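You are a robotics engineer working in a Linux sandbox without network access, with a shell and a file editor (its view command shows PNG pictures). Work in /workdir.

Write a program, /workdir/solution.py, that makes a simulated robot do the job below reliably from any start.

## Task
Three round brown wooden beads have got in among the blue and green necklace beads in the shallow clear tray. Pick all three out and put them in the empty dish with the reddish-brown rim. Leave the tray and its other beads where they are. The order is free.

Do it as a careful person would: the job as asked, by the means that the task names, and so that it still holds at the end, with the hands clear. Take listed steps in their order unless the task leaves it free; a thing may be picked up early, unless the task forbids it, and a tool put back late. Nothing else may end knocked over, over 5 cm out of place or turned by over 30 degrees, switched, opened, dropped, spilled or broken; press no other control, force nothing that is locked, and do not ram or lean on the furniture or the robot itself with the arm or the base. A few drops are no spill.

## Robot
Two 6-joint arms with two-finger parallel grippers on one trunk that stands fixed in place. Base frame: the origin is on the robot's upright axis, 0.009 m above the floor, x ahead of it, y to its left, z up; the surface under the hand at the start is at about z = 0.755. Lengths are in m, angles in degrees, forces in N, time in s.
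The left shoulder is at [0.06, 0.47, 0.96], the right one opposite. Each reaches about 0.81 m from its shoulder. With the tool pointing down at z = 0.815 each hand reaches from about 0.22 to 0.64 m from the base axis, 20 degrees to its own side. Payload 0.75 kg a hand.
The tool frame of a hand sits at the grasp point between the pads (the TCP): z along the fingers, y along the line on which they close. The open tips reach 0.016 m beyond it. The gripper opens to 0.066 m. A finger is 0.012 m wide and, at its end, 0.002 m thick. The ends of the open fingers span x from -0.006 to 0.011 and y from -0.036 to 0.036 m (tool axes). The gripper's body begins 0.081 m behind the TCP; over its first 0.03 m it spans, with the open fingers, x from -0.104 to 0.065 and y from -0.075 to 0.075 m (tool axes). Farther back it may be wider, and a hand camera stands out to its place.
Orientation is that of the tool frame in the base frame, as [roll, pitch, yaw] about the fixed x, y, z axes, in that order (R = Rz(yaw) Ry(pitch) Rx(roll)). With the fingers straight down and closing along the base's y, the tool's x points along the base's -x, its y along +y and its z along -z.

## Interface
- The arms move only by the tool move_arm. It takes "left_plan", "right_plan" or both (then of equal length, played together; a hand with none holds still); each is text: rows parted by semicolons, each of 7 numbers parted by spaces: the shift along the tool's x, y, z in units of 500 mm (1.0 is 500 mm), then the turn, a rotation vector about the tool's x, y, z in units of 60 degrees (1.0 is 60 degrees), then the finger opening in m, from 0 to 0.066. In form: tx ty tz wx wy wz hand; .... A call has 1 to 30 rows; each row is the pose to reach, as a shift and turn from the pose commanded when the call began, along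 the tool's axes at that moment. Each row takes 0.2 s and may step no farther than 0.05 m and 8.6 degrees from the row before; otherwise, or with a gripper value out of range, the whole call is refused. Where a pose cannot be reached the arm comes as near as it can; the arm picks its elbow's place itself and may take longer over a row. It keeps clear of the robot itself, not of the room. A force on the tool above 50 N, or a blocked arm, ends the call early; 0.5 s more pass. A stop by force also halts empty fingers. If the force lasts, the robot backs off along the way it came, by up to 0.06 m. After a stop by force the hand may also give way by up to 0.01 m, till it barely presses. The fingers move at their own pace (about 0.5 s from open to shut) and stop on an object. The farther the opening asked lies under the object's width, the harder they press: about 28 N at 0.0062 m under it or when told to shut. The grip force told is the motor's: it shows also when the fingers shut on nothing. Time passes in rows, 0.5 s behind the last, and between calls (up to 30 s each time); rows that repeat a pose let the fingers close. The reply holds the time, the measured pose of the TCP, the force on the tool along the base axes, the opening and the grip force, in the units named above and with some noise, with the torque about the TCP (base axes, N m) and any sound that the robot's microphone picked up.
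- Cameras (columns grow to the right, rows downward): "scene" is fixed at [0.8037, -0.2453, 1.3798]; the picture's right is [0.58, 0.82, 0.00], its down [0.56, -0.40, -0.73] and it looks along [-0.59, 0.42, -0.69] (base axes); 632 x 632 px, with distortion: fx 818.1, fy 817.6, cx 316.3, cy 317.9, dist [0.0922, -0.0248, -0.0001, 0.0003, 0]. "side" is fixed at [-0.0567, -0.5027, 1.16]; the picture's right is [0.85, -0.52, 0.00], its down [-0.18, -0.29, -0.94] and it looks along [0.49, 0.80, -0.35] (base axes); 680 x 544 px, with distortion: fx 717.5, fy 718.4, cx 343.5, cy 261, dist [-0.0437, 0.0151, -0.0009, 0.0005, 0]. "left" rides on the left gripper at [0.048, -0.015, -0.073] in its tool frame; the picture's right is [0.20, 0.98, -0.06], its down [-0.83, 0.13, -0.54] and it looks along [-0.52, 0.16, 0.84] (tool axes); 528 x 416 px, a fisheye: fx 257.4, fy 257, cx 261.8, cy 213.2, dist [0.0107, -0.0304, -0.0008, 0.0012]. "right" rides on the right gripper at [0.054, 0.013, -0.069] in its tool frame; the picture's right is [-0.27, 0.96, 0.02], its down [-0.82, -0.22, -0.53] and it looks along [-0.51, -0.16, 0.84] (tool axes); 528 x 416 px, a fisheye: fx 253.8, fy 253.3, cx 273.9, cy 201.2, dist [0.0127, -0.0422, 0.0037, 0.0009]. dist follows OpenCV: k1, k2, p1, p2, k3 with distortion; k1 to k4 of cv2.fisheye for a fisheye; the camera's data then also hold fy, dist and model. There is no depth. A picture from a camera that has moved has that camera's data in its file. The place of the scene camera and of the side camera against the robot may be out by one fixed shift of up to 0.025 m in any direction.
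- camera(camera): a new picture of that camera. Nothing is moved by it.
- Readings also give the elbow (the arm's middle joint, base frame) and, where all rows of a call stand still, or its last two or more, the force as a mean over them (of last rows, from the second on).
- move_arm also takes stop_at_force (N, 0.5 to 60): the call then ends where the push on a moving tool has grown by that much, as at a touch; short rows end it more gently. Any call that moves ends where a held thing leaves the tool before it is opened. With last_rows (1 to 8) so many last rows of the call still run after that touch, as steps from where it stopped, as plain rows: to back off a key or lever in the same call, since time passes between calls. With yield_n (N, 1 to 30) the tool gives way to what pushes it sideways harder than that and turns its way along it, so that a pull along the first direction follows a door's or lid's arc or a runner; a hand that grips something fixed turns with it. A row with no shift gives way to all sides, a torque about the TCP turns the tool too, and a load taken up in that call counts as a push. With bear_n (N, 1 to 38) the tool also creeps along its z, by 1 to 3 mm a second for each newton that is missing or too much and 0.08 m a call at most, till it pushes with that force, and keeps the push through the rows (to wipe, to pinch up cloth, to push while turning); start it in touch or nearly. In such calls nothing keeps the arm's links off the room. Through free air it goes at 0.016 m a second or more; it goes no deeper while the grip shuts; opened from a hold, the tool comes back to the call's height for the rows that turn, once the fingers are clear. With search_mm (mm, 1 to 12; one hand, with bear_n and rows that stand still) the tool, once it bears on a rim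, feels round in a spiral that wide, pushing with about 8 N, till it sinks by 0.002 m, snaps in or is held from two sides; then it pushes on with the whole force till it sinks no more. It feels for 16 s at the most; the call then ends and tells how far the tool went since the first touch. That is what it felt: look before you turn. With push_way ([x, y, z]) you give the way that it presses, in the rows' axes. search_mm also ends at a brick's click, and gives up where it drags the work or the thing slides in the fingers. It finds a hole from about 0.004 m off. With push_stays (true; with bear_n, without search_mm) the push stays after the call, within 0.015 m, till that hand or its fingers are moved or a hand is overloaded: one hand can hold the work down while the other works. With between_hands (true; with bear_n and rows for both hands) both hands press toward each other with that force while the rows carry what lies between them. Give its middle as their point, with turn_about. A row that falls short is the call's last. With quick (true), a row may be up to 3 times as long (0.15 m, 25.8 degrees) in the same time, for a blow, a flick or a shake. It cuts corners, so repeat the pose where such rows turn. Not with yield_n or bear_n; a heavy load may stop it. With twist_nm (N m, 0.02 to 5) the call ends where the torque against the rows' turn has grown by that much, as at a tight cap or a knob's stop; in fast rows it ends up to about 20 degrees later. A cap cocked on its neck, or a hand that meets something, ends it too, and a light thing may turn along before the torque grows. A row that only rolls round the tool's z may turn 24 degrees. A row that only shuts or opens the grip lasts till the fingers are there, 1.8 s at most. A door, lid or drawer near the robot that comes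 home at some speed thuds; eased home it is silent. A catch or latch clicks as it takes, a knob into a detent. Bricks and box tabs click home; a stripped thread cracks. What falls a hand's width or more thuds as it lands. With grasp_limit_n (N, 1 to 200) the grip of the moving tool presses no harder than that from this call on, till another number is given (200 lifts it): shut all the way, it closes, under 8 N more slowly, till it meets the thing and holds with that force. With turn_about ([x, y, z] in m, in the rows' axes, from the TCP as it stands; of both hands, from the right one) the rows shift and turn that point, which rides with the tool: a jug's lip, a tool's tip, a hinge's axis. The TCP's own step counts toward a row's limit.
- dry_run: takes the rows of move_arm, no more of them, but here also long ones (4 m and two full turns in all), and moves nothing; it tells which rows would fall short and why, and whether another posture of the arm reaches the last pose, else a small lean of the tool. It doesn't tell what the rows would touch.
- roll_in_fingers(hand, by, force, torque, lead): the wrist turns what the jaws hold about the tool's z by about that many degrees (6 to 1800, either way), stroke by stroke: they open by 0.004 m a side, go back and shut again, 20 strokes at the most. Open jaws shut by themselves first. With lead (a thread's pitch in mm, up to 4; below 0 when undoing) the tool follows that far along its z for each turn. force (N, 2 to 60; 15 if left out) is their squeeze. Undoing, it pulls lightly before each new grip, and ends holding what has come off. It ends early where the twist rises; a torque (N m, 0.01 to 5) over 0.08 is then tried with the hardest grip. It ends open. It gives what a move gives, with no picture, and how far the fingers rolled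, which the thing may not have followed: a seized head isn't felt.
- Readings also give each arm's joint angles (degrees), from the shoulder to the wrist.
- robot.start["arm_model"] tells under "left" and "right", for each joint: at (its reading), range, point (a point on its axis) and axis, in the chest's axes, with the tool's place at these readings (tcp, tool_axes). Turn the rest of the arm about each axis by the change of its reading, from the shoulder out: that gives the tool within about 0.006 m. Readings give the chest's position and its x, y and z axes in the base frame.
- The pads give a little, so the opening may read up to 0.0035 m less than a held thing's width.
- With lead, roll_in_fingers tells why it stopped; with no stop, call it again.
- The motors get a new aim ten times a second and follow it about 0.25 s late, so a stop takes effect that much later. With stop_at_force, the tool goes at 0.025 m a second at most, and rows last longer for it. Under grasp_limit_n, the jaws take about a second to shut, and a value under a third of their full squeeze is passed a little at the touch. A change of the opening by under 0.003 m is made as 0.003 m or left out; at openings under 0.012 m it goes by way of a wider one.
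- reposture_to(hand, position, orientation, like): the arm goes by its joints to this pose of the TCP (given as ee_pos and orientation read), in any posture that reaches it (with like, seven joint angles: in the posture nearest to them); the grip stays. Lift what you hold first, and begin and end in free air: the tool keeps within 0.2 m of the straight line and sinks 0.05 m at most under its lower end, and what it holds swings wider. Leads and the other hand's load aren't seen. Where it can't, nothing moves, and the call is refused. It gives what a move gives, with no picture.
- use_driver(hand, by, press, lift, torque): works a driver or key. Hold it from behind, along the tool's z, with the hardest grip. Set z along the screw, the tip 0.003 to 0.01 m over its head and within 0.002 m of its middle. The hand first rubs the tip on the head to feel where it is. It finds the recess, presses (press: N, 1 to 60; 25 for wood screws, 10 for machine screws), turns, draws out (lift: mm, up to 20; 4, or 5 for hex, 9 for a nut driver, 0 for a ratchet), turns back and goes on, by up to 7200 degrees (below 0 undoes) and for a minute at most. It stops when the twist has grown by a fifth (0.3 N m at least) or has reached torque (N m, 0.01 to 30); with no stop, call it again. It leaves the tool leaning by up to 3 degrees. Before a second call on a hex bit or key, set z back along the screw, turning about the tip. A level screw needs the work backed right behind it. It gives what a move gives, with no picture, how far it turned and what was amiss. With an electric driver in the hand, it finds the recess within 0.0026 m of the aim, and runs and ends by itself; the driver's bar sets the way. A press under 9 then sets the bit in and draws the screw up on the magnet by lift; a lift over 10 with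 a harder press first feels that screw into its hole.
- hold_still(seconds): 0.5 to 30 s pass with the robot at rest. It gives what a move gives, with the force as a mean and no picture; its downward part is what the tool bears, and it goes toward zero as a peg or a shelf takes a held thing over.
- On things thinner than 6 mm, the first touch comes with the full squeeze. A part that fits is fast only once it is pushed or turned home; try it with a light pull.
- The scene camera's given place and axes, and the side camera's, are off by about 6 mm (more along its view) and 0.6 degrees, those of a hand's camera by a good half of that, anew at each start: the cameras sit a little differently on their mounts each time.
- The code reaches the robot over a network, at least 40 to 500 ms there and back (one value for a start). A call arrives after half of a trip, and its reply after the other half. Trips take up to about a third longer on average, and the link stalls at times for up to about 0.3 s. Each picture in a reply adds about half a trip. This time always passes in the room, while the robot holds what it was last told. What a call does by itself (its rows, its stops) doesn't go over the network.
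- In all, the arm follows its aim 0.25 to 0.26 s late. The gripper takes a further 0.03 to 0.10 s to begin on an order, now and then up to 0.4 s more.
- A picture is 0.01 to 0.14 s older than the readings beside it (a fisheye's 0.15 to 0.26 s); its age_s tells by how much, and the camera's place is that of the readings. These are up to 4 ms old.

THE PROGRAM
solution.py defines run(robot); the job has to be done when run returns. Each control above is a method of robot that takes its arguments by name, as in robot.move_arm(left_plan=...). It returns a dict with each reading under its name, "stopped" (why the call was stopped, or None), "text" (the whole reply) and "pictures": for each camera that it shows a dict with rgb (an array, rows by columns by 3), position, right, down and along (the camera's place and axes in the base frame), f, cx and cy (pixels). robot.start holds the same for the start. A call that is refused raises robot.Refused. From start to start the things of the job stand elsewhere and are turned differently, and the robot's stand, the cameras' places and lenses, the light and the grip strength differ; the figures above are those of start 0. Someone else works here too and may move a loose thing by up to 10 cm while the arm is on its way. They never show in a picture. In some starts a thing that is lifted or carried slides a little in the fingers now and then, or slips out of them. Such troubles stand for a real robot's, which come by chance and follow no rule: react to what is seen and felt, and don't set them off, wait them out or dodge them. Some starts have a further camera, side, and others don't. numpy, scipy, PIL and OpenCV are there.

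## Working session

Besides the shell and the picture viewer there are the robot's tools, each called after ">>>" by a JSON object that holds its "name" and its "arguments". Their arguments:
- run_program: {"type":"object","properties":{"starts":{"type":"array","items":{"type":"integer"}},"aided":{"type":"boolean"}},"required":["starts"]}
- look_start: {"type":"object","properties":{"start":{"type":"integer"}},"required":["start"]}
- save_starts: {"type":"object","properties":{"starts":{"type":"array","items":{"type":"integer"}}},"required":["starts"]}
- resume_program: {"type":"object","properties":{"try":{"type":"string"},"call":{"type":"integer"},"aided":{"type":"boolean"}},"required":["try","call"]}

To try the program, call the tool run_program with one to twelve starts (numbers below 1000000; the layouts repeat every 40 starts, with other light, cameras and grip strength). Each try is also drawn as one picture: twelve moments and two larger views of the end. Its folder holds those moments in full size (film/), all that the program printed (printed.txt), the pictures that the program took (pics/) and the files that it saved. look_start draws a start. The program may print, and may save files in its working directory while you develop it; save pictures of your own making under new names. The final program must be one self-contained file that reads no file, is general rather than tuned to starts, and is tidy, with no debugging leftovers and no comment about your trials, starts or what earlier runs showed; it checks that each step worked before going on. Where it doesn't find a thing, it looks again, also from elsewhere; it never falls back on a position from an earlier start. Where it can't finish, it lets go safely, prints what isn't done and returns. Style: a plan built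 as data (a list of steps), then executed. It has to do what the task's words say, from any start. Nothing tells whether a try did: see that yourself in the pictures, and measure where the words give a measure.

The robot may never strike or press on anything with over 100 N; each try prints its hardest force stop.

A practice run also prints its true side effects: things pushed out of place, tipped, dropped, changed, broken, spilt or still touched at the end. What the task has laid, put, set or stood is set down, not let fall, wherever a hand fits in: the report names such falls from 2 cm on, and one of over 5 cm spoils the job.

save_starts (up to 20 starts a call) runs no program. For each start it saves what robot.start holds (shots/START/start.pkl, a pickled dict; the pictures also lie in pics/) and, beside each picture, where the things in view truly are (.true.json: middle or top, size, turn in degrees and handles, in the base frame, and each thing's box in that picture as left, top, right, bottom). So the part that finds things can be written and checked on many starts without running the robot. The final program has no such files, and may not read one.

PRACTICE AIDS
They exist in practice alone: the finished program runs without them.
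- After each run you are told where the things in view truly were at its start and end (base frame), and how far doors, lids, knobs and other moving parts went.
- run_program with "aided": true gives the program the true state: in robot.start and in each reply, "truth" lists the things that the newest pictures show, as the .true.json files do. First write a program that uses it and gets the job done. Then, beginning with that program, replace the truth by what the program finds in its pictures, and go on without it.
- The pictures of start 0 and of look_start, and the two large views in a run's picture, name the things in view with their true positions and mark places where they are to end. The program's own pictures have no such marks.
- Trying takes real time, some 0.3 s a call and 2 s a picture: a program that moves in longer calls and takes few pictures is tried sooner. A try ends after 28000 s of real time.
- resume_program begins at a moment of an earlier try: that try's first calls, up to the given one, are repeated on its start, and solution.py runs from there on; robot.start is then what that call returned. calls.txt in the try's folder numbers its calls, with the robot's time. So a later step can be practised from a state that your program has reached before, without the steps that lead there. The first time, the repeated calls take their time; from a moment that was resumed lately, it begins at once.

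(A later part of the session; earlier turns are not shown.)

```bash
cd /workdir/dev; ls; wc -l src/*; cat src/5_job.py
```

```text
D.npy
a.png
b.png
beads.py
build.py
cal.pkl
dbg.sh
ed.py
id2_body.py
id_body.py
jl.py
kin.py
lin.pkl
m_left.png
m_right.png
m_scene.png
m_scene2.png
m_scene3.png
m_side.png
mk_cal.py
mk_trace.py
mont.py
plot.py
replay.py
show.py
sol.py
src
src_v1
t64.py
t_all.py
t_c2.py
t_c3.py
t_c4.py
t_c5.py
t_c6.py
t_c7.py
t_cal.py
t_coarse.py
t_creep.py
t_discs.py
t_drop.py
t_finger.py
t_hand.py
t_j2.py
t_j3.py
t_j4.py
t_j5.py
t_map.py
t_margin.py
t_miss.py
t_miss2.py
t_reach.py
t_start.py
t_tall.py
t_trace.py
t_trace2.py
t_trace3.py
t_trace4.py
t_v2.py
tr
trays.png
truth.py
view.py
  160 src/1_head.py
  372 src/2_vision.py
  265 src/3_arm.py
   86 src/4_plan.py
  444 src/5_job.py
   49 src/8_inject.py
   72 src/9_dev.py
 1448 total
# ---------------------------------------------------------------- the steps

class Job:
    """What is known so far."""

    def __init__(self, robot):
        self.robot = robot
        self.arms = [Arm(robot, hand) for hand in ("left", "right")]
        self.arm = None  # the working one
        self.out_of_reach = Counter()  # how often, for each arm
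        self.calibrated = False
        self.level_shift = 0.0  # from the heights that the other cameras give to the working arm's
        self.lookouts = chain([None], cycle(LOOKOUTS))
        self.searched = deque(maxlen=2)  # rings within which the hand camera lately found no bead
        self.group = None  # middle of the beads to be fetched next
        self.beads = np.zeros((0, 3))
        self.width = BEAD_WIDTH
        self.tray = self.dish = self.grasp = self.spot = None
        self.obstacles = []
        self.tried = []  # grasps
        self.extra_depth = 0.0  # how much farther off than they look the beads have proved to be
        self.in_dish = []

    def holding(self):
        return self.arm is not None and self.arm.holding()

    def loose(self, place):
        return apart(place, self.dish.middle) > self.dish.radius - self.width / 4

    def heights(self):
        return [self.group[2]] if self.calibrated else BENCH_HEIGHTS


def go_to_lookout(job, arm, lookout):
    """Take an arm high over its own side of the bench."""
    distance, inward = lookout
    height = arm.tool.place[2]
    if job.group is not None:
        height = max(job.group[2] - min(job.level_shift, 0) + LOOKOUT_HEIGHT, STAND_TOP + 0.08)
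    if arm.pinch().place[2] < height - 0.08:
        reach, bearing, _ = arm.polar(arm.pinch().place)
        arm.go(arm.facing(arm.point(min(reach, 0.5), bearing, height)))
    arm.go(arm.facing(arm.point(distance, -inward * DEG * np.sign(arm.shoulder[1]), height)))


def look_around(job):
    """Views from all cameras, each time with the hands at another lookout."""
    lookout = next(job.lookouts)
    if lookout is None:
        return [View(picture) for picture in job.robot.start["pictures"].values()]
    for arm in sorted(job.arms, key=lambda arm: arm is not job.arm):
        go_to_lookout(job, arm, lookout)
    views = [take_view(job.robot, name) for name in job.robot.start["pictures"]
             if job.arm is None or name != job.arm.hand]
    views = [view.at(Pose(view.place + job.level_shift * UP, view.axes)) for view in views]
    return views if job.arm is None else views + [job.arm.look()]


def locate(job):
    """Rough places of the loose beads and of the dish."""
    views = look_around(job)

    def take_best(ignored):
        groups = find_bead_groups(views, job.heights(), ignored)
        if groups:
            job.group = max(groups, key=lambda group: group.score).middle

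    if not job.calibrated:
        take_best([job.searched] * len(views))
    if job.group is None:
        raise Miss("no wooden beads in sight")
    rings = [find_ring(view, np.array([0.5, 0, job.group[2] + DISH_RIM]), 0.75, 0.002) for view in views]
    best = max(rings, key=lambda ring: ring.score + sum(
        other.score for other in rings if apart(ring.middle, other.middle) < 0.07))
    print("rings", [(r.middle, round(r.score, 2)) for r in rings])  # DEV
    if best.score < RING_SEEN:
        raise Miss("the dish is not in sight")
    job.dish = best
    take_best([[ring if apart(ring.middle, best.middle) < 0.07 else best, *job.searched] for ring in rings])
    print("group", job.group, "dish", best)  # DEV


def choose_arm(job):
    """Work with the arm that has to reach least far, and park the other."""
    def stretch(arm):
        distance = max(apart(job.group, arm.shoulder) + 0.03, apart(job.dish.middle, arm.shoulder) - 0.01)
        return distance + 0.05 * job.out_of_reach[arm] - 0.04 * (arm is job.arm)

    best = min(job.arms, key=stretch)
    print("arm", best.hand, [round(stretch(a), 3) for a in job.arms])  # DEV
    if best is not job.arm and not job.holding():
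        job.arm, job.calibrated = best, False
    for arm in job.arms:
        if arm is not job.arm:
            go_to_lookout(job, arm, LOOKOUTS[0])


def move_group(job, group):
    """Take over a better place of the beads; all other heights go with theirs."""
    rise = group[2] - job.group[2]
    job.group = group
    if not job.calibrated:
        job.level_shift += rise
        job.dish = job.dish._replace(middle=job.dish.middle + rise * UP)


def find_group_nearby(job, standoff):
    """Point the hand camera at the loose beads, following them if they are not where they were."""
    for _ in range(3):
        job.arm.go(job.arm.facing(job.group, standoff))
        view = job.arm.look()
        groups = find_bead_groups([view], job.heights(), [[job.dish]])
        if not groups:
            break
        expected = job.group
        move_group(job, max(groups, key=lambda group: group.score - 8 * apart(group.middle, expected)).middle)
        print("nearby", job.group)  # DEV
        if apart(job.group, expected) < 0.4 * standoff:
            return view
    job.searched.append(Ring(job.group, 0.05, 0))
    raise Miss("the hand camera does not see the beads")


def measure_beads(job, viewpoints, leeway):
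    """Fix the loose beads' places from several viewpoints; gives the views."""
    arm, shots, sightings, places = job.arm, [], [], np.zeros((0, 3))
    for standoff, side, roll in viewpoints:
        pose = arm.facing(job.group, standoff, side * DEG, roll * DEG)
        if pose is None:
            continue
        arm.go(pose)
        view = arm.look()
        shots.append((view, arm.joints))
        found = [(place, disc) for place, disc in beads_in(view, job.group[2], job.width, 0.55)
                 if apart(place, job.group) < 0.1 and job.loose(place)]
        if not found:
            continue
        seen, discs = np.array([place for place, _ in found]), [disc for _, disc in found]
        numbers, shift = np.full(len(seen), -1), 0
        if len(places):
            rows, columns, shift = pair_up(seen, places)
            numbers[rows] = columns
        new = numbers < 0
        numbers[new] = len(places) + np.arange(new.sum())
        places = np.r_[places, seen[new] + shift]
        sightings.append(Sighting(arm.joints, numbers, np.array([disc.ray for disc in discs]) @ view.axes,
                                  np.array([disc.angle for disc in discs])))
    print("sightings", [list(map(int, s.numbers)) for s in sightings])  # DEV
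    if len(sightings) < 0.65 * len(viewpoints):
        raise Miss("the beads show in too few pictures")
    places, width, errors, scatter = fit_beads(arm, sightings, places, job.width, leeway)
    print("fit", places, "w %.2f" % (width * 1e3), errors[:6] / DEG, errors[6:] / DEG, "scatter %.2f" % (scatter * 1e3))  # DEV
    places = places[np.bincount(np.concatenate([s.numbers for s in sightings])) > len(sightings) / 2]
    if scatter > 0.0018 or not 0 < len(places) <= BEAD_COUNT:
        raise Miss("the pictures of the beads do not agree")
    job.beads, job.width, arm.errors = places, width, errors
    move_group(job, places.mean(0))
    return [view.at(arm.camera(joints, errors)) for view, joints in shots]


def calibrate(job):
    """Find how the camera sits on the hand, and how far the joints' readings are out."""
    arm = job.arm
    arm.opening = OPEN
    views = [find_group_nearby(job, standoff) for standoff in (0.2, 0.13)]
    fits = [fit_fingers(view.at(arm.told_mount), arm.gap) for view in views]
    fits = [fit for fit in fits if fit is not None]
    print("finger fits", np.array(fits) * 1e3)  # DEV
    if not fits:
        raise Miss("the fingertips do not show clearly")
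    change = np.mean(fits, axis=0)
    arm.mount = Pose(arm.told_mount.place + change[:3], turn(change[3:]) @ arm.told_mount.axes)
    measure_beads(job, CALIBRATION_VIEWS, ARM_LEEWAY)
    job.calibrated = True


def sight_dish(job):
    """Update the dish from a new picture; gives the view and how far the dish was off."""
    view = job.arm.look()
    ring = find_ring(view, job.dish.middle, 0.14, 0.0015)
    print("ring", ring)  # DEV
    if ring.score < RING_SEEN:
        raise Miss("the hand camera does not see the dish")
    ring = find_ring(view, ring.middle, 0.01, 0.0005, (ring.radius - 0.0015, ring.radius + 0.0015))
    job.dish, off = ring, apart(ring.middle, job.dish.middle)
    return view, off


def beads_in_dish(job, view):
    height = job.dish.middle[2] - DISH_DEPTH + job.width / 2
    return [place for place, _ in beads_in(view, height, job.width, 0.5) if not job.loose(place)]


def inspect_dish(job):
    """Fix the dish's rim from two sides and count the beads in it."""
    arm = job.arm
    for _ in range(3):
        views, rings = [], []
        for roll in sorted((-45 * DEG, 45 * DEG), key=lambda roll: abs(roll - arm.attitude(arm.pinch())[2])):
            arm.go(arm.facing(job.dish.middle, 0.09, roll=roll))
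            views.append(sight_dish(job)[0])
            rings.append(job.dish)
        middle, scatter = crossing([view.place for view in views], [ring.middle for ring in rings])
        print("dish", middle, "scatter %.2f" % (scatter * 1e3))  # DEV
        if scatter < 0.002 and abs(middle[2] - job.group[2] - DISH_RIM) < 0.025:
            scale = length(middle - views[-1].place) / length(job.dish.middle - views[-1].place)
            job.dish = job.dish._replace(middle=middle, radius=job.dish.radius * scale)
            job.in_dish = max((beads_in_dish(job, view) for view in views), key=len)
            print("in dish", job.dish, job.in_dish)  # DEV
            return
    raise Miss("the pictures of the dish do not agree")


def survey(job):
    """Measure the loose beads and what stands around them."""
    job.arm.opening = OPEN
    find_group_nearby(job, 0.11)
    views = measure_beads(job, SURVEY_VIEWS, 0)
    tray = find_tray(views, job.group + TRAY_RIM * UP, job.width)
    if tray.score > TRAY_SEEN or job.tray is None:
        job.tray = tray
    job.obstacles = [wall_balls(np.r_[tray_rim(job.tray), dish_rim(job.dish)]),
                     find_small_beads(views, job.group - job.width / 2 * UP)]
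    print("tray score %.2f" % tray.score, "small", len(job.obstacles[1]))  # DEV
    job.views = views  # DEV


def choose_grasp(job):
    """Take the bead that is easiest to get at."""
    grasps = [best_grasp(job.arm, bead, job.width,
                         [*job.obstacles, balls(np.delete(job.beads, i, 0), job.width / 2)], job.tried)
              for i, bead in enumerate(job.beads)]
    job.grasp = min(filter(None, grasps), key=lambda grasp: grasp.cost, default=None)
    if job.grasp is None or free_spot(job.arm, job.dish, job.in_dish, job.width) is None:
        job.out_of_reach[job.arm] += 1
        raise Miss("the beads or the dish are out of reach")
    job.tried.append(job.grasp)
    dev_grasp(job, grasps)  # DEV


def sight_bead(job, bead):
    place = trace_bead(job.arm.look(), bead, job.width)
    if place is None:
        raise Miss("the bead is no longer where it was")
    print("    sight", np.round((place - bead) * 1e3, 1), end=" ")  # DEV
    return place


def trim_depth(job, sense):
    """The camera tells distance least well: reach deeper after an empty grip, less deep after a touch."""
    job.extra_depth = np.clip(job.extra_depth + 0.0015 * sense, -0.0045, 0.0045)


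def close_in(job):
    """Bring the open fingers around the bead, lining up anew at each stage."""
    arm, (_, bead, axes, offset, opening) = job.arm, job.grasp
    arm.opening = opening
    arm.go(Pose(bead - axes @ (offset + RUN_UP * UP), axes))
    bead = sight_bead(job, bead + job.extra_depth * axes[:, 2])
    for standoff, tolerance in APPROACH:
        shortfall = 0.0
        for lenience in LENIENCES:
            arm.nudge(Pose(bead - axes @ (offset + standoff * UP), axes), tolerance)
            bead = sight_bead(job, bead)
            miss = (bead - arm.pinch().place) @ axes - offset - standoff * UP
            print("standoff", standoff, "miss", np.round(miss * 1e3, 1), "att", np.round(turn_vector(arm.pinch().axes.T @ axes) / DEG, 1), np.sign(arm.slack).astype(int))  # DEV
            if (np.abs(miss) / lenience < tolerance).all():
                break
            shortfall += miss[2]
            if shortfall > MOST_SHORTFALL or lenience == LENIENCES[-1]:
                if standoff == 0 and miss[2] > 0:
                    trim_depth(job, -1)
                raise Miss("the fingers do not settle on the bead")


def grip(job):
    try:
        job.arm.set_fingers(0)
    finally:
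        if not job.holding():
            trim_depth(job, 1)
    print("gap %.1f" % (job.arm.gap * 1e3))  # DEV
    if job.arm.gap > job.width + 0.0025:
        job.arm.set_fingers(job.grasp.opening)
        raise Miss("the fingers did not close on the bead alone")


def lift(job):
    job.arm.shift(0.02 * UP, pace=0.006)
    roll = job.arm.attitude(job.arm.pinch())[2]
    job.arm.go(job.arm.facing(job.grasp.bead + CARRY_HEIGHT * UP, roll=roll), pace=0.008)


def carry(job):
    """Take the bead, low over the bench, to above a free spot in the dish."""
    arm = job.arm
    for _ in range(4):
        job.spot = free_spot(arm, job.dish, job.in_dish, job.width)
        if job.spot is None:
            raise Miss("the dish is out of reach")
        print("spot", (job.spot.place - job.dish.middle) * 1e3, arm.attitude(job.spot) / DEG)  # DEV
        arm.glide(Pose(at_height(job.spot.place, job.dish.middle[2] - DISH_RIM + CARRY_HEIGHT), job.spot.axes))
        view, off = sight_dish(job)
        if off < 0.004:
            return
        job.in_dish = beads_in_dish(job, view)
    raise Miss("the dish does not stay in place")


def lower(job):
    """Go down in small steps until the dish's floor stops the bead, then ease off. Friction also stalls
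    the arm now and then, so the higher above the expected floor, the longer a stall has to last."""
    arm = job.arm
    level = job.dish.middle[2] - DISH_DEPTH + job.width / 2
    arm.go(Pose(at_height(job.spot.place, level + 0.011), job.spot.axes), pace=0.007)
    stalls, easy_aim, height = 0, arm.aim, arm.pinch().place[2] - level
    while stalls < np.clip(1 + height / 0.0035, 2, 6) and height > -0.014:
        arm.nudge(Pose(arm.pinch().place - 0.0025 * UP, arm.pinch().axes), 0.001)
        before, height = height, min(height, arm.pinch().place[2] - level)
        stalls, easy_aim = (stalls + 1, easy_aim) if before - height < 0.0011 else (0, arm.aim)
        print("  lower %.1f" % ((arm.pinch().place[2] - level) * 1e3))  # DEV
    arm.follow([easy_aim])
    if abs(height) > 0.014:
        raise Miss("the dish's floor is not where it should be")


def let_go(job):
    job.arm.set_fingers(job.width + RELEASE)
    back_off(job)


def back_off(job):
    """Draw the fingers out of the tray or the dish, and open them fully if they are empty."""
    arm = job.arm
    place, axes = arm.pinch()
    rise = job.group[2] + CARRY_HEIGHT + 0.015 * (not job.holding()) - place[2]
    if rise > 0.005:
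        arm.shift(axes[:, 2] * rise / axes[2, 2], pace=0.01)
    if not job.holding():
        arm.opening = OPEN


def recover(job):
    """Get clear after a miss. A bead that has slipped out is looked for under the hand next."""
    arm = job.arm
    if arm is None:
        return
    if arm.opening == 0 and not arm.holding():
        arm.opening = job.width
        if job.loose(arm.pinch().place):
            job.group = at_height(arm.pinch().place, job.group[2])
    back_off(job)


def confirm(job, count):
    inspect_dish(job)
    if len(job.in_dish) < count:
        raise Miss(f"the dish shows {len(job.in_dish)} wooden beads instead of {count}")


def withdraw(job):
    """Leave the hand open and clear; a bead still held goes back to where it lay."""
    if job.holding():
        for height in (CARRY_HEIGHT, 0.01, 0):
            job.arm.glide(Pose(job.grasp.bead + height * UP, job.grasp.axes))
        let_go(job)
    if job.arm is not None:
        back_off(job)
        go_to_lookout(job, job.arm, LOOKOUTS[0])


# ---------------------------------------------------------------- the plan

# A step is skipped unless it is needed. After its misses, the plan goes back to each of its retries in turn.
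Step = namedtuple("Step", "name action needed retries")


def build_plan():
    def unfinished(job):
        return len(job.in_dish) < BEAD_COUNT

    def is_low(job):
        return job.holding() and job.arm.pinch().place[2] < job.grasp.bead[2] + 0.015

    def bead_steps(count):
        def to_place(job):
            return len(job.in_dish) < count

        def to_fetch(job):
            return to_place(job) and not job.holding()

        return [Step("survey", survey, to_fetch, ["survey", "locate"]),
                Step("choose a grasp", choose_grasp, to_fetch, ["locate"]),
                Step("close in", close_in, to_fetch, ["survey"]),
                Step("grip", grip, to_fetch, ["survey"]),
                Step("lift", lift, is_low, ["survey"]),
                Step("carry", carry, to_place, ["inspect the dish"]),
                Step("lower", lower, to_place, ["inspect the dish"]),
                Step("let go", let_go, to_place, ["inspect the dish"]),
                Step("confirm", partial(confirm, count=count), to_place, ["inspect the dish"])]

    plan = [Step("locate", locate, unfinished, ["locate"]),
            Step("choose the arm", choose_arm, unfinished, ["locate"]),
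            Step("calibrate", calibrate, lambda job: not job.calibrated, ["calibrate", "locate"]),
            Step("inspect the dish", inspect_dish, unfinished, ["locate"])]
    for count in range(1, BEAD_COUNT + 1):
        plan += bead_steps(count)
    return plan


def attempt(name, action, job):
    """Whether an action works out. A refused call and a fit without a solution count as misses."""
    print("==", name, DEV["calls"])  # DEV
    try:
        action(job)
    except (Miss, job.robot.Refused, ValueError) as miss:
        print(f"{name}: {miss}")
        dev_miss(name, miss)  # DEV
        return False
    return True


def execute(plan, job):
    index, misses = 0, Counter()
    while index < len(plan) and sum(misses.values()) < MOST_MISSES:
        step = plan[index]
        if not step.needed(job) or attempt(step.name, step.action, job):
            index += 1
            continue
        retry = step.retries[misses[index] % len(step.retries)]
        misses[index] += 1
        attempt("recover", recover, job)
        index = max(i for i in range(index + 1) if plan[i].name == retry)


def run(robot):
    job = Job(robot)
    execute(build_plan(), job)
    if not any(attempt("withdraw", withdraw, job) for _ in range(3)):
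        print("Not done: the hand could not be taken clear.")
    if len(job.in_dish) < BEAD_COUNT:
        print(f"Not done: {BEAD_COUNT - len(job.in_dish)} of the wooden beads are not in the dish.")
    else:
        print("Done: all three wooden beads lie in the dish.")
```

```bash
cd /workdir/dev; cat src/1_head.py src/3_arm.py
```

```text
"""Pick the three wooden beads out of the clear tray and set them down in the brown-rimmed dish.

All cameras together give rough places. The working arm then calibrates itself on its own
fingertips and on the beads, plans each grasp around the tray's walls and the other beads, and
closes in under its hand camera. Lengths are in metres, angles in radians.
"""
from collections import Counter, deque, namedtuple
from copy import copy
from functools import partial
from itertools import chain, combinations, cycle, product

import cv2
import numpy as np
from scipy import ndimage
from scipy.optimize import least_squares, linear_sum_assignment, lsq_linear
from scipy.spatial.transform import Rotation

DEG = np.pi / 180
UP = np.array([0.0, 0.0, 1.0])

# Rough sizes of the things; the pictures and touch refine them.
BEAD_COUNT = 3
BEAD_WIDTH = 0.0177
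TRAY_LENGTHS, TRAY_WIDTHS = (5.0, 6.0), (3.7, 4.5)  # in bead widths
TRAY_RIM = 0.0047  # above a wooden bead's middle
DISH_RIM = 0.015  # likewise
DISH_DEPTH = 0.021
DISH_RADII = (0.044, 0.064)
BENCH_HEIGHTS = np.arange(0.5, 1.05, 0.004)

# The robot. Tool frame: z along the fingers, y along their closing line.
OPEN = 0.066
EMPTY_GAP = 0.0125  # fingers that shut farther hold no wooden bead
TIP_Z = 0.016
TIP_X = (-0.00154, 0.00825)
TIP_THICKNESS = 0.00186
EDGE_SLOPE, FACE_SLOPE, BACK_SLOPE, BACK_EDGE_SLOPE = 0.3465, 0.0926, 0.4254, 0.2046
PINCH = np.array([np.mean(TIP_X), 0.0, 0.012])  # where the middle of a held bead belongs
HAND_SPHERES = np.array([[0, 0.055, -0.095, 0.03], [0, -0.055, -0.095, 0.03],
                         [-0.085, 0, -0.125, 0.035], [0, 0, -0.14, 0.04], [0, 0, -0.2, 0.045]])
STAND_FRONT, STAND_TOP = 0.18, 0.835
TOOL_DOWN = np.diag([-1.0, 1.0, -1.0])
JOINTS = [0, 1, 3, 4, 5, 6]  # the readings that move
RANGE_MARGIN = 1.7 * DEG  # friction stops a joint this far short of its range's end
LEAST_FOLD = 8 * DEG  # half the elbow's bend
MOST_ROLL = 125 * DEG
PLAY = np.array([0.12, 0, 0.42, 0.2, 0.25, 0.2]) * DEG  # how far friction keeps each joint behind its aim
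PLAY_PER_REACH = np.array([0, 2.3, 0, 0, 0, 0]) * DEG
REVERSAL_COSTS = np.array([1, 25, 8, 1, 3, 0])
ARM_LEEWAY = np.array([1.5, 1.5, 1.5, 3, 2.5, 3, 0.25, 0.25, 0.25]) * DEG  # likely size of an arm's errors
PLACE_LEEWAY = 0.005  # and how far they are likely to displace the tool

# The way of working.
GRIP_FORCE = 15
CARRY_HEIGHT = 0.043
RELEASE = 0.008  # how much wider than a bead the fingers open in the dish
RING_SEEN, TRAY_SEEN = 0.2, 0.33  # least scores
MOST_MISSES = 16
LOOKOUT_HEIGHT = 0.28
LOOKOUTS = [(0.24, 0), (0.36, 40), (0.3, -25), (0.42, 15)]  # distance from the shoulder, degrees inward
# Viewpoints: distance of the fingers, side lean and roll in degrees.
CALIBRATION_VIEWS = [(0.12, 0, 0), (0.08, 0, -60), (0.08, -18, -20), (0.065, 0, 0), (0.08, 18, 20), (0.08, 0, 60)]
SURVEY_VIEWS = [(0.075, 0, -50), (0.075, 0, 0), (0.075, 0, 50)]
RUN_UP = 0.05
# Stages of closing in from there: distance to go, and the miss allowed along the tool's axes.
APPROACH = [(0.03, (0.003, 0.003, 0.006)), (0.015, (0.0012, 0.001, 0.003)),
            (0.007, (0.0015, 0.0015, 0.003)), (0.0, (0.0018, 0.0018, 0.0012))]
LENIENCES = np.linspace(1, 1.8, 7)  # the allowed miss grows with each move at a stage
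MOST_SHORTFALL = 0.011  # if these moves fall short by more in all, something is in the way

Pose = namedtuple("Pose", "place axes")


class Miss(Exception):
    """A step did not work out."""


# ---------------------------------------------------------------- geometry

def unit(vectors):
    vectors = np.asarray(vectors, float)
    return vectors / np.linalg.norm(vectors, axis=-1, keepdims=True)


def length(vectors):
    return np.linalg.norm(vectors, axis=-1)


def apart(a, b):
    """Distance as seen from above."""
    return length(np.asarray(a)[..., :2] - np.asarray(b)[..., :2])


def at_height(place, height):
    return np.r_[place[:2], height]


def cross_axes(way):
    """Two unit vectors at right angles to a direction and to each other."""
    first = unit(np.cross(way, np.eye(3)[np.argmin(np.abs(way))]))
    return np.array([first, np.cross(unit(way), first)])


def turn(vectors):
    return Rotation.from_rotvec(vectors).as_matrix()


def turn_vector(matrix):
    return Rotation.from_matrix(matrix).as_rotvec()


def orthonormal(matrix):
    u, _, v = np.linalg.svd(matrix)
    return u @ v


def risk(room):
    """Cost of passing something at this distance."""
    return np.logaddexp(0, (0.0005 - room) / 0.0008)


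def crossing(starts, throughs):
    """The point nearest to some lines, and its greatest distance from them."""
    starts = np.asarray(starts)
    across = np.array([np.eye(3) - np.outer(way, way) for way in unit(throughs - starts)])
    point = np.linalg.lstsq(across.sum(0), np.einsum("nij,nj->i", across, starts), rcond=None)[0]
    return point, length(np.einsum("nij,nj->ni", across, point - starts)).max()


def circle(count):
    angles = np.arange(count) * 2 * np.pi / count
    return np.c_[np.cos(angles), np.sin(angles)]


def best_circle(points, low, high, tolerance):
    """Middle, radius and inliers of the circle that most of the points lie on, or None."""
    if len(points) < 8:
        return None
    trios = points[np.random.default_rng(0).integers(len(points), size=(120, 3))]
    lhs = 2 * (trios[:, 1:] - trios[:, :1])
    rhs = (trios[:, 1:] ** 2 - trios[:, :1] ** 2).sum(2)
    sound = np.abs(np.linalg.det(lhs)) > 1e-3 * high ** 2
    middles = np.linalg.solve(lhs[sound], rhs[sound, :, None])[..., 0]
    radii = length(trios[sound, 0] - middles)
    sound = (radii > low) & (radii < high)
    if not sound.any():
        return None
    misses = length(points - middles[sound, None]) - radii[sound, None]
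    miss = misses[np.argmin(np.minimum(misses ** 2, tolerance ** 2).sum(1))]
    for _ in range(3):
        on = np.abs(miss) < tolerance
        if on.sum() < 8:
            return None
        fit = np.linalg.lstsq(np.c_[2 * points[on], np.ones(on.sum())],
                              (points[on] ** 2).sum(1), rcond=None)[0]
        middle, radius = fit[:2], length(points[on] - fit[:2]).mean()
        miss = length(points - middle) - radius
    return (middle, radius, on) if low < radius < high else None


# ---------------------------------------------------------------- the arm

class Arm:
    """One arm with its hand camera. Places are calibrated ones; an attitude is the tool's
    lean away from the shoulder, its lean to the side and its roll."""

    def __init__(self, robot, hand):
        model, chest = robot.start["arm_model"][hand], np.array(robot.start["chest position"])
        self.robot, self.hand = robot, hand
        self.zero = np.radians(model["at"])[JOINTS]
        self.lowest, self.highest = np.radians(model["range"])[JOINTS].T
        self.pivots = chest + np.array(model["point"])[JOINTS]
        self.spins = unit(np.array(model["axis"])[JOINTS])
        self.tool = Pose(chest + model["tcp"], orthonormal(np.transpose(model["tool_axes"])))
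        self.shoulder, elbow, wrist = self.pivots[[1, 2, 4]]
        self.links = length(elbow - self.shoulder) + length(wrist - elbow)
        self.least_rise = np.arcsin(unit(elbow - self.shoulder)[2]) + self.zero[1] - self.highest[1] + RANGE_MARGIN
        self.wrist = (wrist - self.tool.place) @ self.tool.axes  # in the tool frame
        view = View(robot.start["pictures"][hand])
        self.told_mount = Pose((view.place - self.tool.place) @ self.tool.axes, self.tool.axes.T @ view.axes)
        self.mount = self.told_mount
        self.errors = np.zeros(9)  # of the joints' readings, and of the camera's turn about the pinch point
        self.joints = self.zero
        self.aim = Pose(self.tool.place, TOOL_DOWN)  # the pose last commanded
        self.slack = np.zeros(6)  # how far the aim leads to overcome the joints' friction
        self.opening, self.gap = OPEN, robot.start[hand + "_finger_gap"]

    def chain(self, joints):
        """The tool's pose at these joint angles, and its rates of change with them."""
        axes, shift, pivots, spins = np.eye(3), np.zeros(3), [], []
        for pivot, spin, step in zip(self.pivots, self.spins, turn(self.spins * (joints - self.zero)[:, None])):
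            pivots.append(axes @ pivot + shift)
            spins.append(axes @ spin)
            shift, axes = shift + axes @ (pivot - step @ pivot), axes @ step
        place = axes @ self.tool.place + shift
        return Pose(place, axes @ self.tool.axes), np.c_[np.cross(spins, place - pivots), spins].T

    def forward(self, joints):
        return self.chain(joints)[0]

    def inverse(self, pose, joints):
        for _ in range(40):
            (place, axes), rates = self.chain(joints)
            miss = np.r_[pose.place - place, turn_vector(pose.axes @ axes.T)]
            if length(miss) < 1e-6:
                break
            step = np.linalg.solve(rates.T @ rates + 1e-5 * np.eye(6), rates.T @ miss)
            joints = joints + step / max(1, length(step) / 0.2)
        return joints

    def corrected(self, joints, errors):
        """The tool's pose at these joint readings, given their errors."""
        return self.forward(joints + errors[:6])

    def camera(self, joints, errors):
        place, axes = self.corrected(joints, errors)
        turned = axes @ turn(errors[6:])
        return Pose(place + axes @ PINCH + turned @ (self.mount.place - PINCH), turned @ self.mount.axes)

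    def pinch(self):
        place, axes = self.corrected(self.joints, self.errors)
        return Pose(place + axes @ PINCH, axes)

    def polar(self, point):
        """Distance and bearing from the shoulder's upright axis, and height."""
        x, y = point[:2] - self.shoulder[:2]
        return np.array([np.hypot(x, y), np.arctan2(y, x), point[2]])

    def point(self, distance, bearing, height):
        return np.r_[self.shoulder[:2] + distance * np.array([np.cos(bearing), np.sin(bearing)]), height]

    def axes(self, point, attitudes):
        lean, side, roll = np.transpose(attitudes)
        return (turn(self.polar(point)[1] * UP) @ turn(np.stack([side, -lean, 0 * lean], -1))
                @ TOOL_DOWN @ turn(np.multiply.outer(roll, UP)))

    def attitude(self, pose):
        local = turn(-self.polar(pose.place)[1] * UP) @ pose.axes
        x, y, z = local[:, 2]
        lean, side = np.array([x, y]) / np.sinc(np.arctan2(np.hypot(x, y), -z) / np.pi)
        rolled = self.axes(pose.place, (lean, side, 0)).T @ pose.axes
        return np.array([lean, side, np.arctan2(rolled[1, 0], rolled[0, 0])])

    def strain(self, places, axes):
        """Cost of these poses of the pinch point: it grows as the elbow straightens and the upper arm
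        nears its lowest, and is infinite unless they are well within the joints' ranges."""
        fingers = axes[..., 2]
        wrist = places + axes @ (self.wrist - PINCH) - self.shoulder
        fold = np.arccos(np.minimum(length(wrist) / self.links, 0.999))
        rise = np.arcsin(unit(wrist)[..., 2])
        outward, slope = (fingers * unit(wrist * [1, 1, 0])).sum(-1), rise - fold
        along_forearm = outward * np.cos(slope) + fingers[..., 2] * np.sin(slope)
        below_forearm = outward * np.sin(slope) - fingers[..., 2] * np.cos(slope)
        spare = rise + fold - self.least_rise + self.errors[1]
        able = (fold > LEAST_FOLD) & (spare > 0) & (below_forearm > 0.3) & (along_forearm > -0.45)
        return np.where(able, 0.008 / fold ** 2 + 0.3 * np.exp(-spare / (0.8 * DEG)), np.inf)

    def hand_room(self, places, axes, floor):
        """Distance of the gripper's body from a floor and from the robot's stand."""
        spheres = np.r_[HAND_SPHERES, [[*self.mount.place - 0.018 * self.mount.axes[:, 2], 0.015]]]
        x, _, z = np.moveaxis(places[..., None] + axes @ spheres[:, :3].T, -2, 0)
        stand = np.hypot(np.maximum(x - STAND_FRONT, 0), np.maximum(z - STAND_TOP, 0))
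        return (np.minimum(z - floor, stand - 0.012) - spheres[:, 3]).min(-1)

    def facing(self, point, standoff=0.0, side=0.0, roll=0.0):
        """The pose that points the fingers at a point from a distance, as upright and as near to the
        given side lean and roll as the arm allows, or None."""
        changes = np.mgrid[-40:57:2, -24:25:6, -75:76:15].reshape(3, -1).T * DEG
        attitudes = changes + (0, side, roll)
        axes = self.axes(point, attitudes)
        places = point - standoff * axes[..., 2]
        room = self.hand_room(places, axes, point[2])
        costs = changes ** 2 @ (1, 2, 0.5) + risk(room / 8) + self.strain(places, axes)
        costs[(room < 0) | (np.abs(attitudes[:, 2]) > MOST_ROLL)] = np.inf
        return Pose(places[costs.argmin()], axes[costs.argmin()]) if costs.min() < np.inf else None

    def joints_for(self, pose, near):
        tool = Pose(pose.place - pose.axes @ PINCH, pose.axes)
        return self.inverse(tool, near + self.errors[:6]) - self.errors[:6]

    def arc(self, pose, shares):
        """Poses at shares of the way to a pose, on an arc around the shoulder."""
        start, end = (np.r_[self.polar(p.place), self.attitude(p)] for p in (self.pinch(), pose))
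        states = start + np.outer(shares, end - start)
        places = [self.point(*state[:3]) for state in states]
        return [Pose(place, self.axes(place, state[3:])) for place, state in zip(places, states)]

    def steps_to(self, pose, stride, swing):
        """How many steps of a given length and angle it takes to a pose."""
        if pose is None:
            raise Miss("the place is out of reach")
        now = self.pinch()
        angles = np.r_[self.polar(pose.place)[1] - self.polar(now.place)[1], self.attitude(pose) - self.attitude(now)]
        return 1 + int(max(length(pose.place - now.place) / stride, length(angles) / swing))

    def go(self, pose, pace=0.02):
        """Bring the pinch point smoothly to a pose."""
        phases = np.linspace(0, np.pi, self.steps_to(pose, pace, 4.5 * DEG) + 2)[1:]
        path = [self.joints]
        for waypoint in self.arc(pose, (1 - np.cos(phases)) / 2):
            path.append(self.joints_for(waypoint, path[-1]))
        self.drive(path, 15)

    def glide(self, pose):
        """Go to a pose without sinking under it, in short legs that each make good the last one's sag."""
        shares = np.linspace(0, 1, self.steps_to(pose, 0.07, 30 * DEG) + 1)[1:]
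        for place, axes in self.arc(pose, shares):
            sag = pose.place[2] - self.pinch().place[2]
            if sag > 0.008:
                self.shift(sag * UP, pace=0.008)
            self.go(Pose(at_height(place, max(place[2], pose.place[2])), axes), pace=0.009)

    def nudge(self, pose, tolerance):
        """A short, exact move. A joint that reverses lands less surely, so a little of the attitude,
        and of the tolerance along the tool's axes, is given up to keep the joints going their way
        and within their ranges."""
        exact = self.joints_for(pose, self.joints) - self.joints
        rates = self.chain(self.joints + self.errors[:6])[1]
        weighted = np.r_[3 * (rates[:3].T @ pose.axes / tolerance).T, rates[3:] / (0.6 * DEG)]

        def option(signs):
            spare = signs * (np.where(signs > 0, self.highest, self.lowest) - self.joints) - RANGE_MARGIN
            fit = lsq_linear(weighted * signs, weighted @ exact, (0, np.maximum(spare, 1e-6)), method="bvls")
            return 2 * fit.cost + REVERSAL_COSTS @ (self.slack * signs <= 0), fit.x * signs

        step = min(map(option, np.array(list(product((-1, 1), repeat=6)))), key=lambda costed: costed[0])[1]
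        self.drive(self.joints + np.outer((0, 0.2, 0.65, 1), step), 100)

    def drive(self, path, keenness):
        """Follow a path of joint angles, with the aim leading each joint by what friction takes."""
        slackened, aims = self.forward(self.joints + self.slack), []
        shift, twist = self.aim.place - slackened.place, self.aim.axes @ slackened.axes.T
        for joints, step in zip(path[1:], np.diff(path, axis=0)):
            place, axes = self.forward(joints)
            play = PLAY + PLAY_PER_REACH * apart(place + axes @ self.wrist, self.shoulder)
            self.slack = np.clip(self.slack + keenness * step, -play, play)
            place, axes = self.forward(np.clip(joints + self.slack, self.lowest, self.highest))
            aims.append(Pose(place + shift, twist @ axes))
        self.follow(aims + aims[-1:] * 2)

    def shift(self, way, pace=0.02):
        place, axes = self.pinch()
        self.go(Pose(place + way, axes), pace)

    def set_fingers(self, opening):
        self.opening = opening
        self.follow([self.aim] * 2)

    def follow(self, aims):
        """Send a path of the tool's poses as rows of allowed length."""
        path = [self.aim]
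        for aim in aims:
            place, axes = path[-1]
            shift, twist = aim.place - place, turn_vector(axes.T @ aim.axes)
            rows = 1 + int(max(length(shift) / 0.045, length(twist) / (7.5 * DEG)))
            path += [Pose(place + share * shift, axes @ turn(share * twist)) for share in np.arange(1, rows + 1) / rows]
        for first in range(1, len(path), 28):
            self.send(path[first:first + 28])

    def send(self, aims):
        origin = self.aim
        rows = [[*(place - origin.place) @ origin.axes / 0.5, *turn_vector(origin.axes.T @ axes) / (60 * DEG),
                 self.opening] for place, axes in aims]
        plan = "; ".join(" ".join(f"{value:.6f}" for value in row) for row in rows)
        reply = self.robot.move_arm(**{self.hand + "_plan": plan}, grasp_limit_n=GRIP_FORCE)
        reached = Pose(np.array(reply[self.hand + "_ee_pos"]),
                       Rotation.from_euler("xyz", reply[self.hand + "_orientation"], degrees=True).as_matrix())
        self.joints = self.inverse(reached, np.radians(reply[self.hand + "_joint angles"])[JOINTS])
        self.aim, self.gap = aims[-1], reply[self.hand + "_finger_gap"]
        if reply["stopped"]:
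            self.aim, self.slack = reached, np.zeros(6)
            raise Miss(reply["stopped"])
        if self.opening == 0 and not self.holding():
            raise Miss("there is no bead between the fingers")

    def holding(self):
        return self.opening == 0 and self.gap > EMPTY_GAP

    def look(self):
        """A new view from the hand camera, at its calibrated place."""
        view = take_view(self.robot, self.hand)
        axes = view.axes @ self.told_mount.axes.T
        self.joints = self.inverse(Pose(view.place - axes @ self.told_mount.place, axes), self.joints)
        return view.at(self.camera(self.joints, self.errors))


# Beads seen in one view: the arm's joint angles, the beads' numbers, their rays in camera axes and half angles.
Sighting = namedtuple("Sighting", "joints numbers rays angles")


def pair_up(seen, known):
    """Indices of the seen and the known places that match under a common shift, and that shift."""
    def under(shift):
        gaps = np.minimum(apart(seen[:, None] + shift, known), 0.008)
        rows, columns = linear_sum_assignment(gaps)
        close = gaps[rows, columns] < 0.008
        return gaps[rows, columns].sum() + 0.15 * length(shift[:2]), rows[close], columns[close], shift

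    return min((under(k - s) for s in seen for k in known), key=lambda pairing: pairing[0])[1:]


def fit_beads(arm, sightings, places, width, leeway):
    """The beads' places and width, and the arm's errors within their leeway, that fit all sightings."""
    def ray_misses(x):
        sideways, sizes = [], []
        for joints, numbers, rays, angles in sightings:
            camera = arm.camera(joints, arm.errors + x[:9] * leeway)
            towards = x[10:].reshape(-1, 3)[numbers] - camera.place
            sideways.append(towards - rays @ camera.axes.T * length(towards)[:, None])
            sizes.append(2 * np.sin(angles) * length(towards) - x[9])
        return np.concatenate(sideways), np.concatenate(sizes)

    def misses(x):
        sideways, sizes = ray_misses(x)
        heights, joints = x[12::3], sightings[0].joints
        displacement = arm.corrected(joints, arm.errors + x[:9] * leeway).place - arm.forward(joints).place
        return np.r_[sideways.ravel() / 0.0002, sizes / 0.0005, (heights - heights.mean()) / 0.0004,
                     (x[9] - width) / 0.0008, displacement / PLACE_LEEWAY, x[:9]]

    x = least_squares(misses, np.r_[np.zeros(9), width, places.ravel()], loss="soft_l1", f_scale=3,
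                      x_scale="jac", max_nfev=60).x
    scatter = np.percentile(length(ray_misses(x)[0]), 90)
    return x[10:].reshape(-1, 3), x[9], arm.errors + x[:9] * leeway, scatter
```

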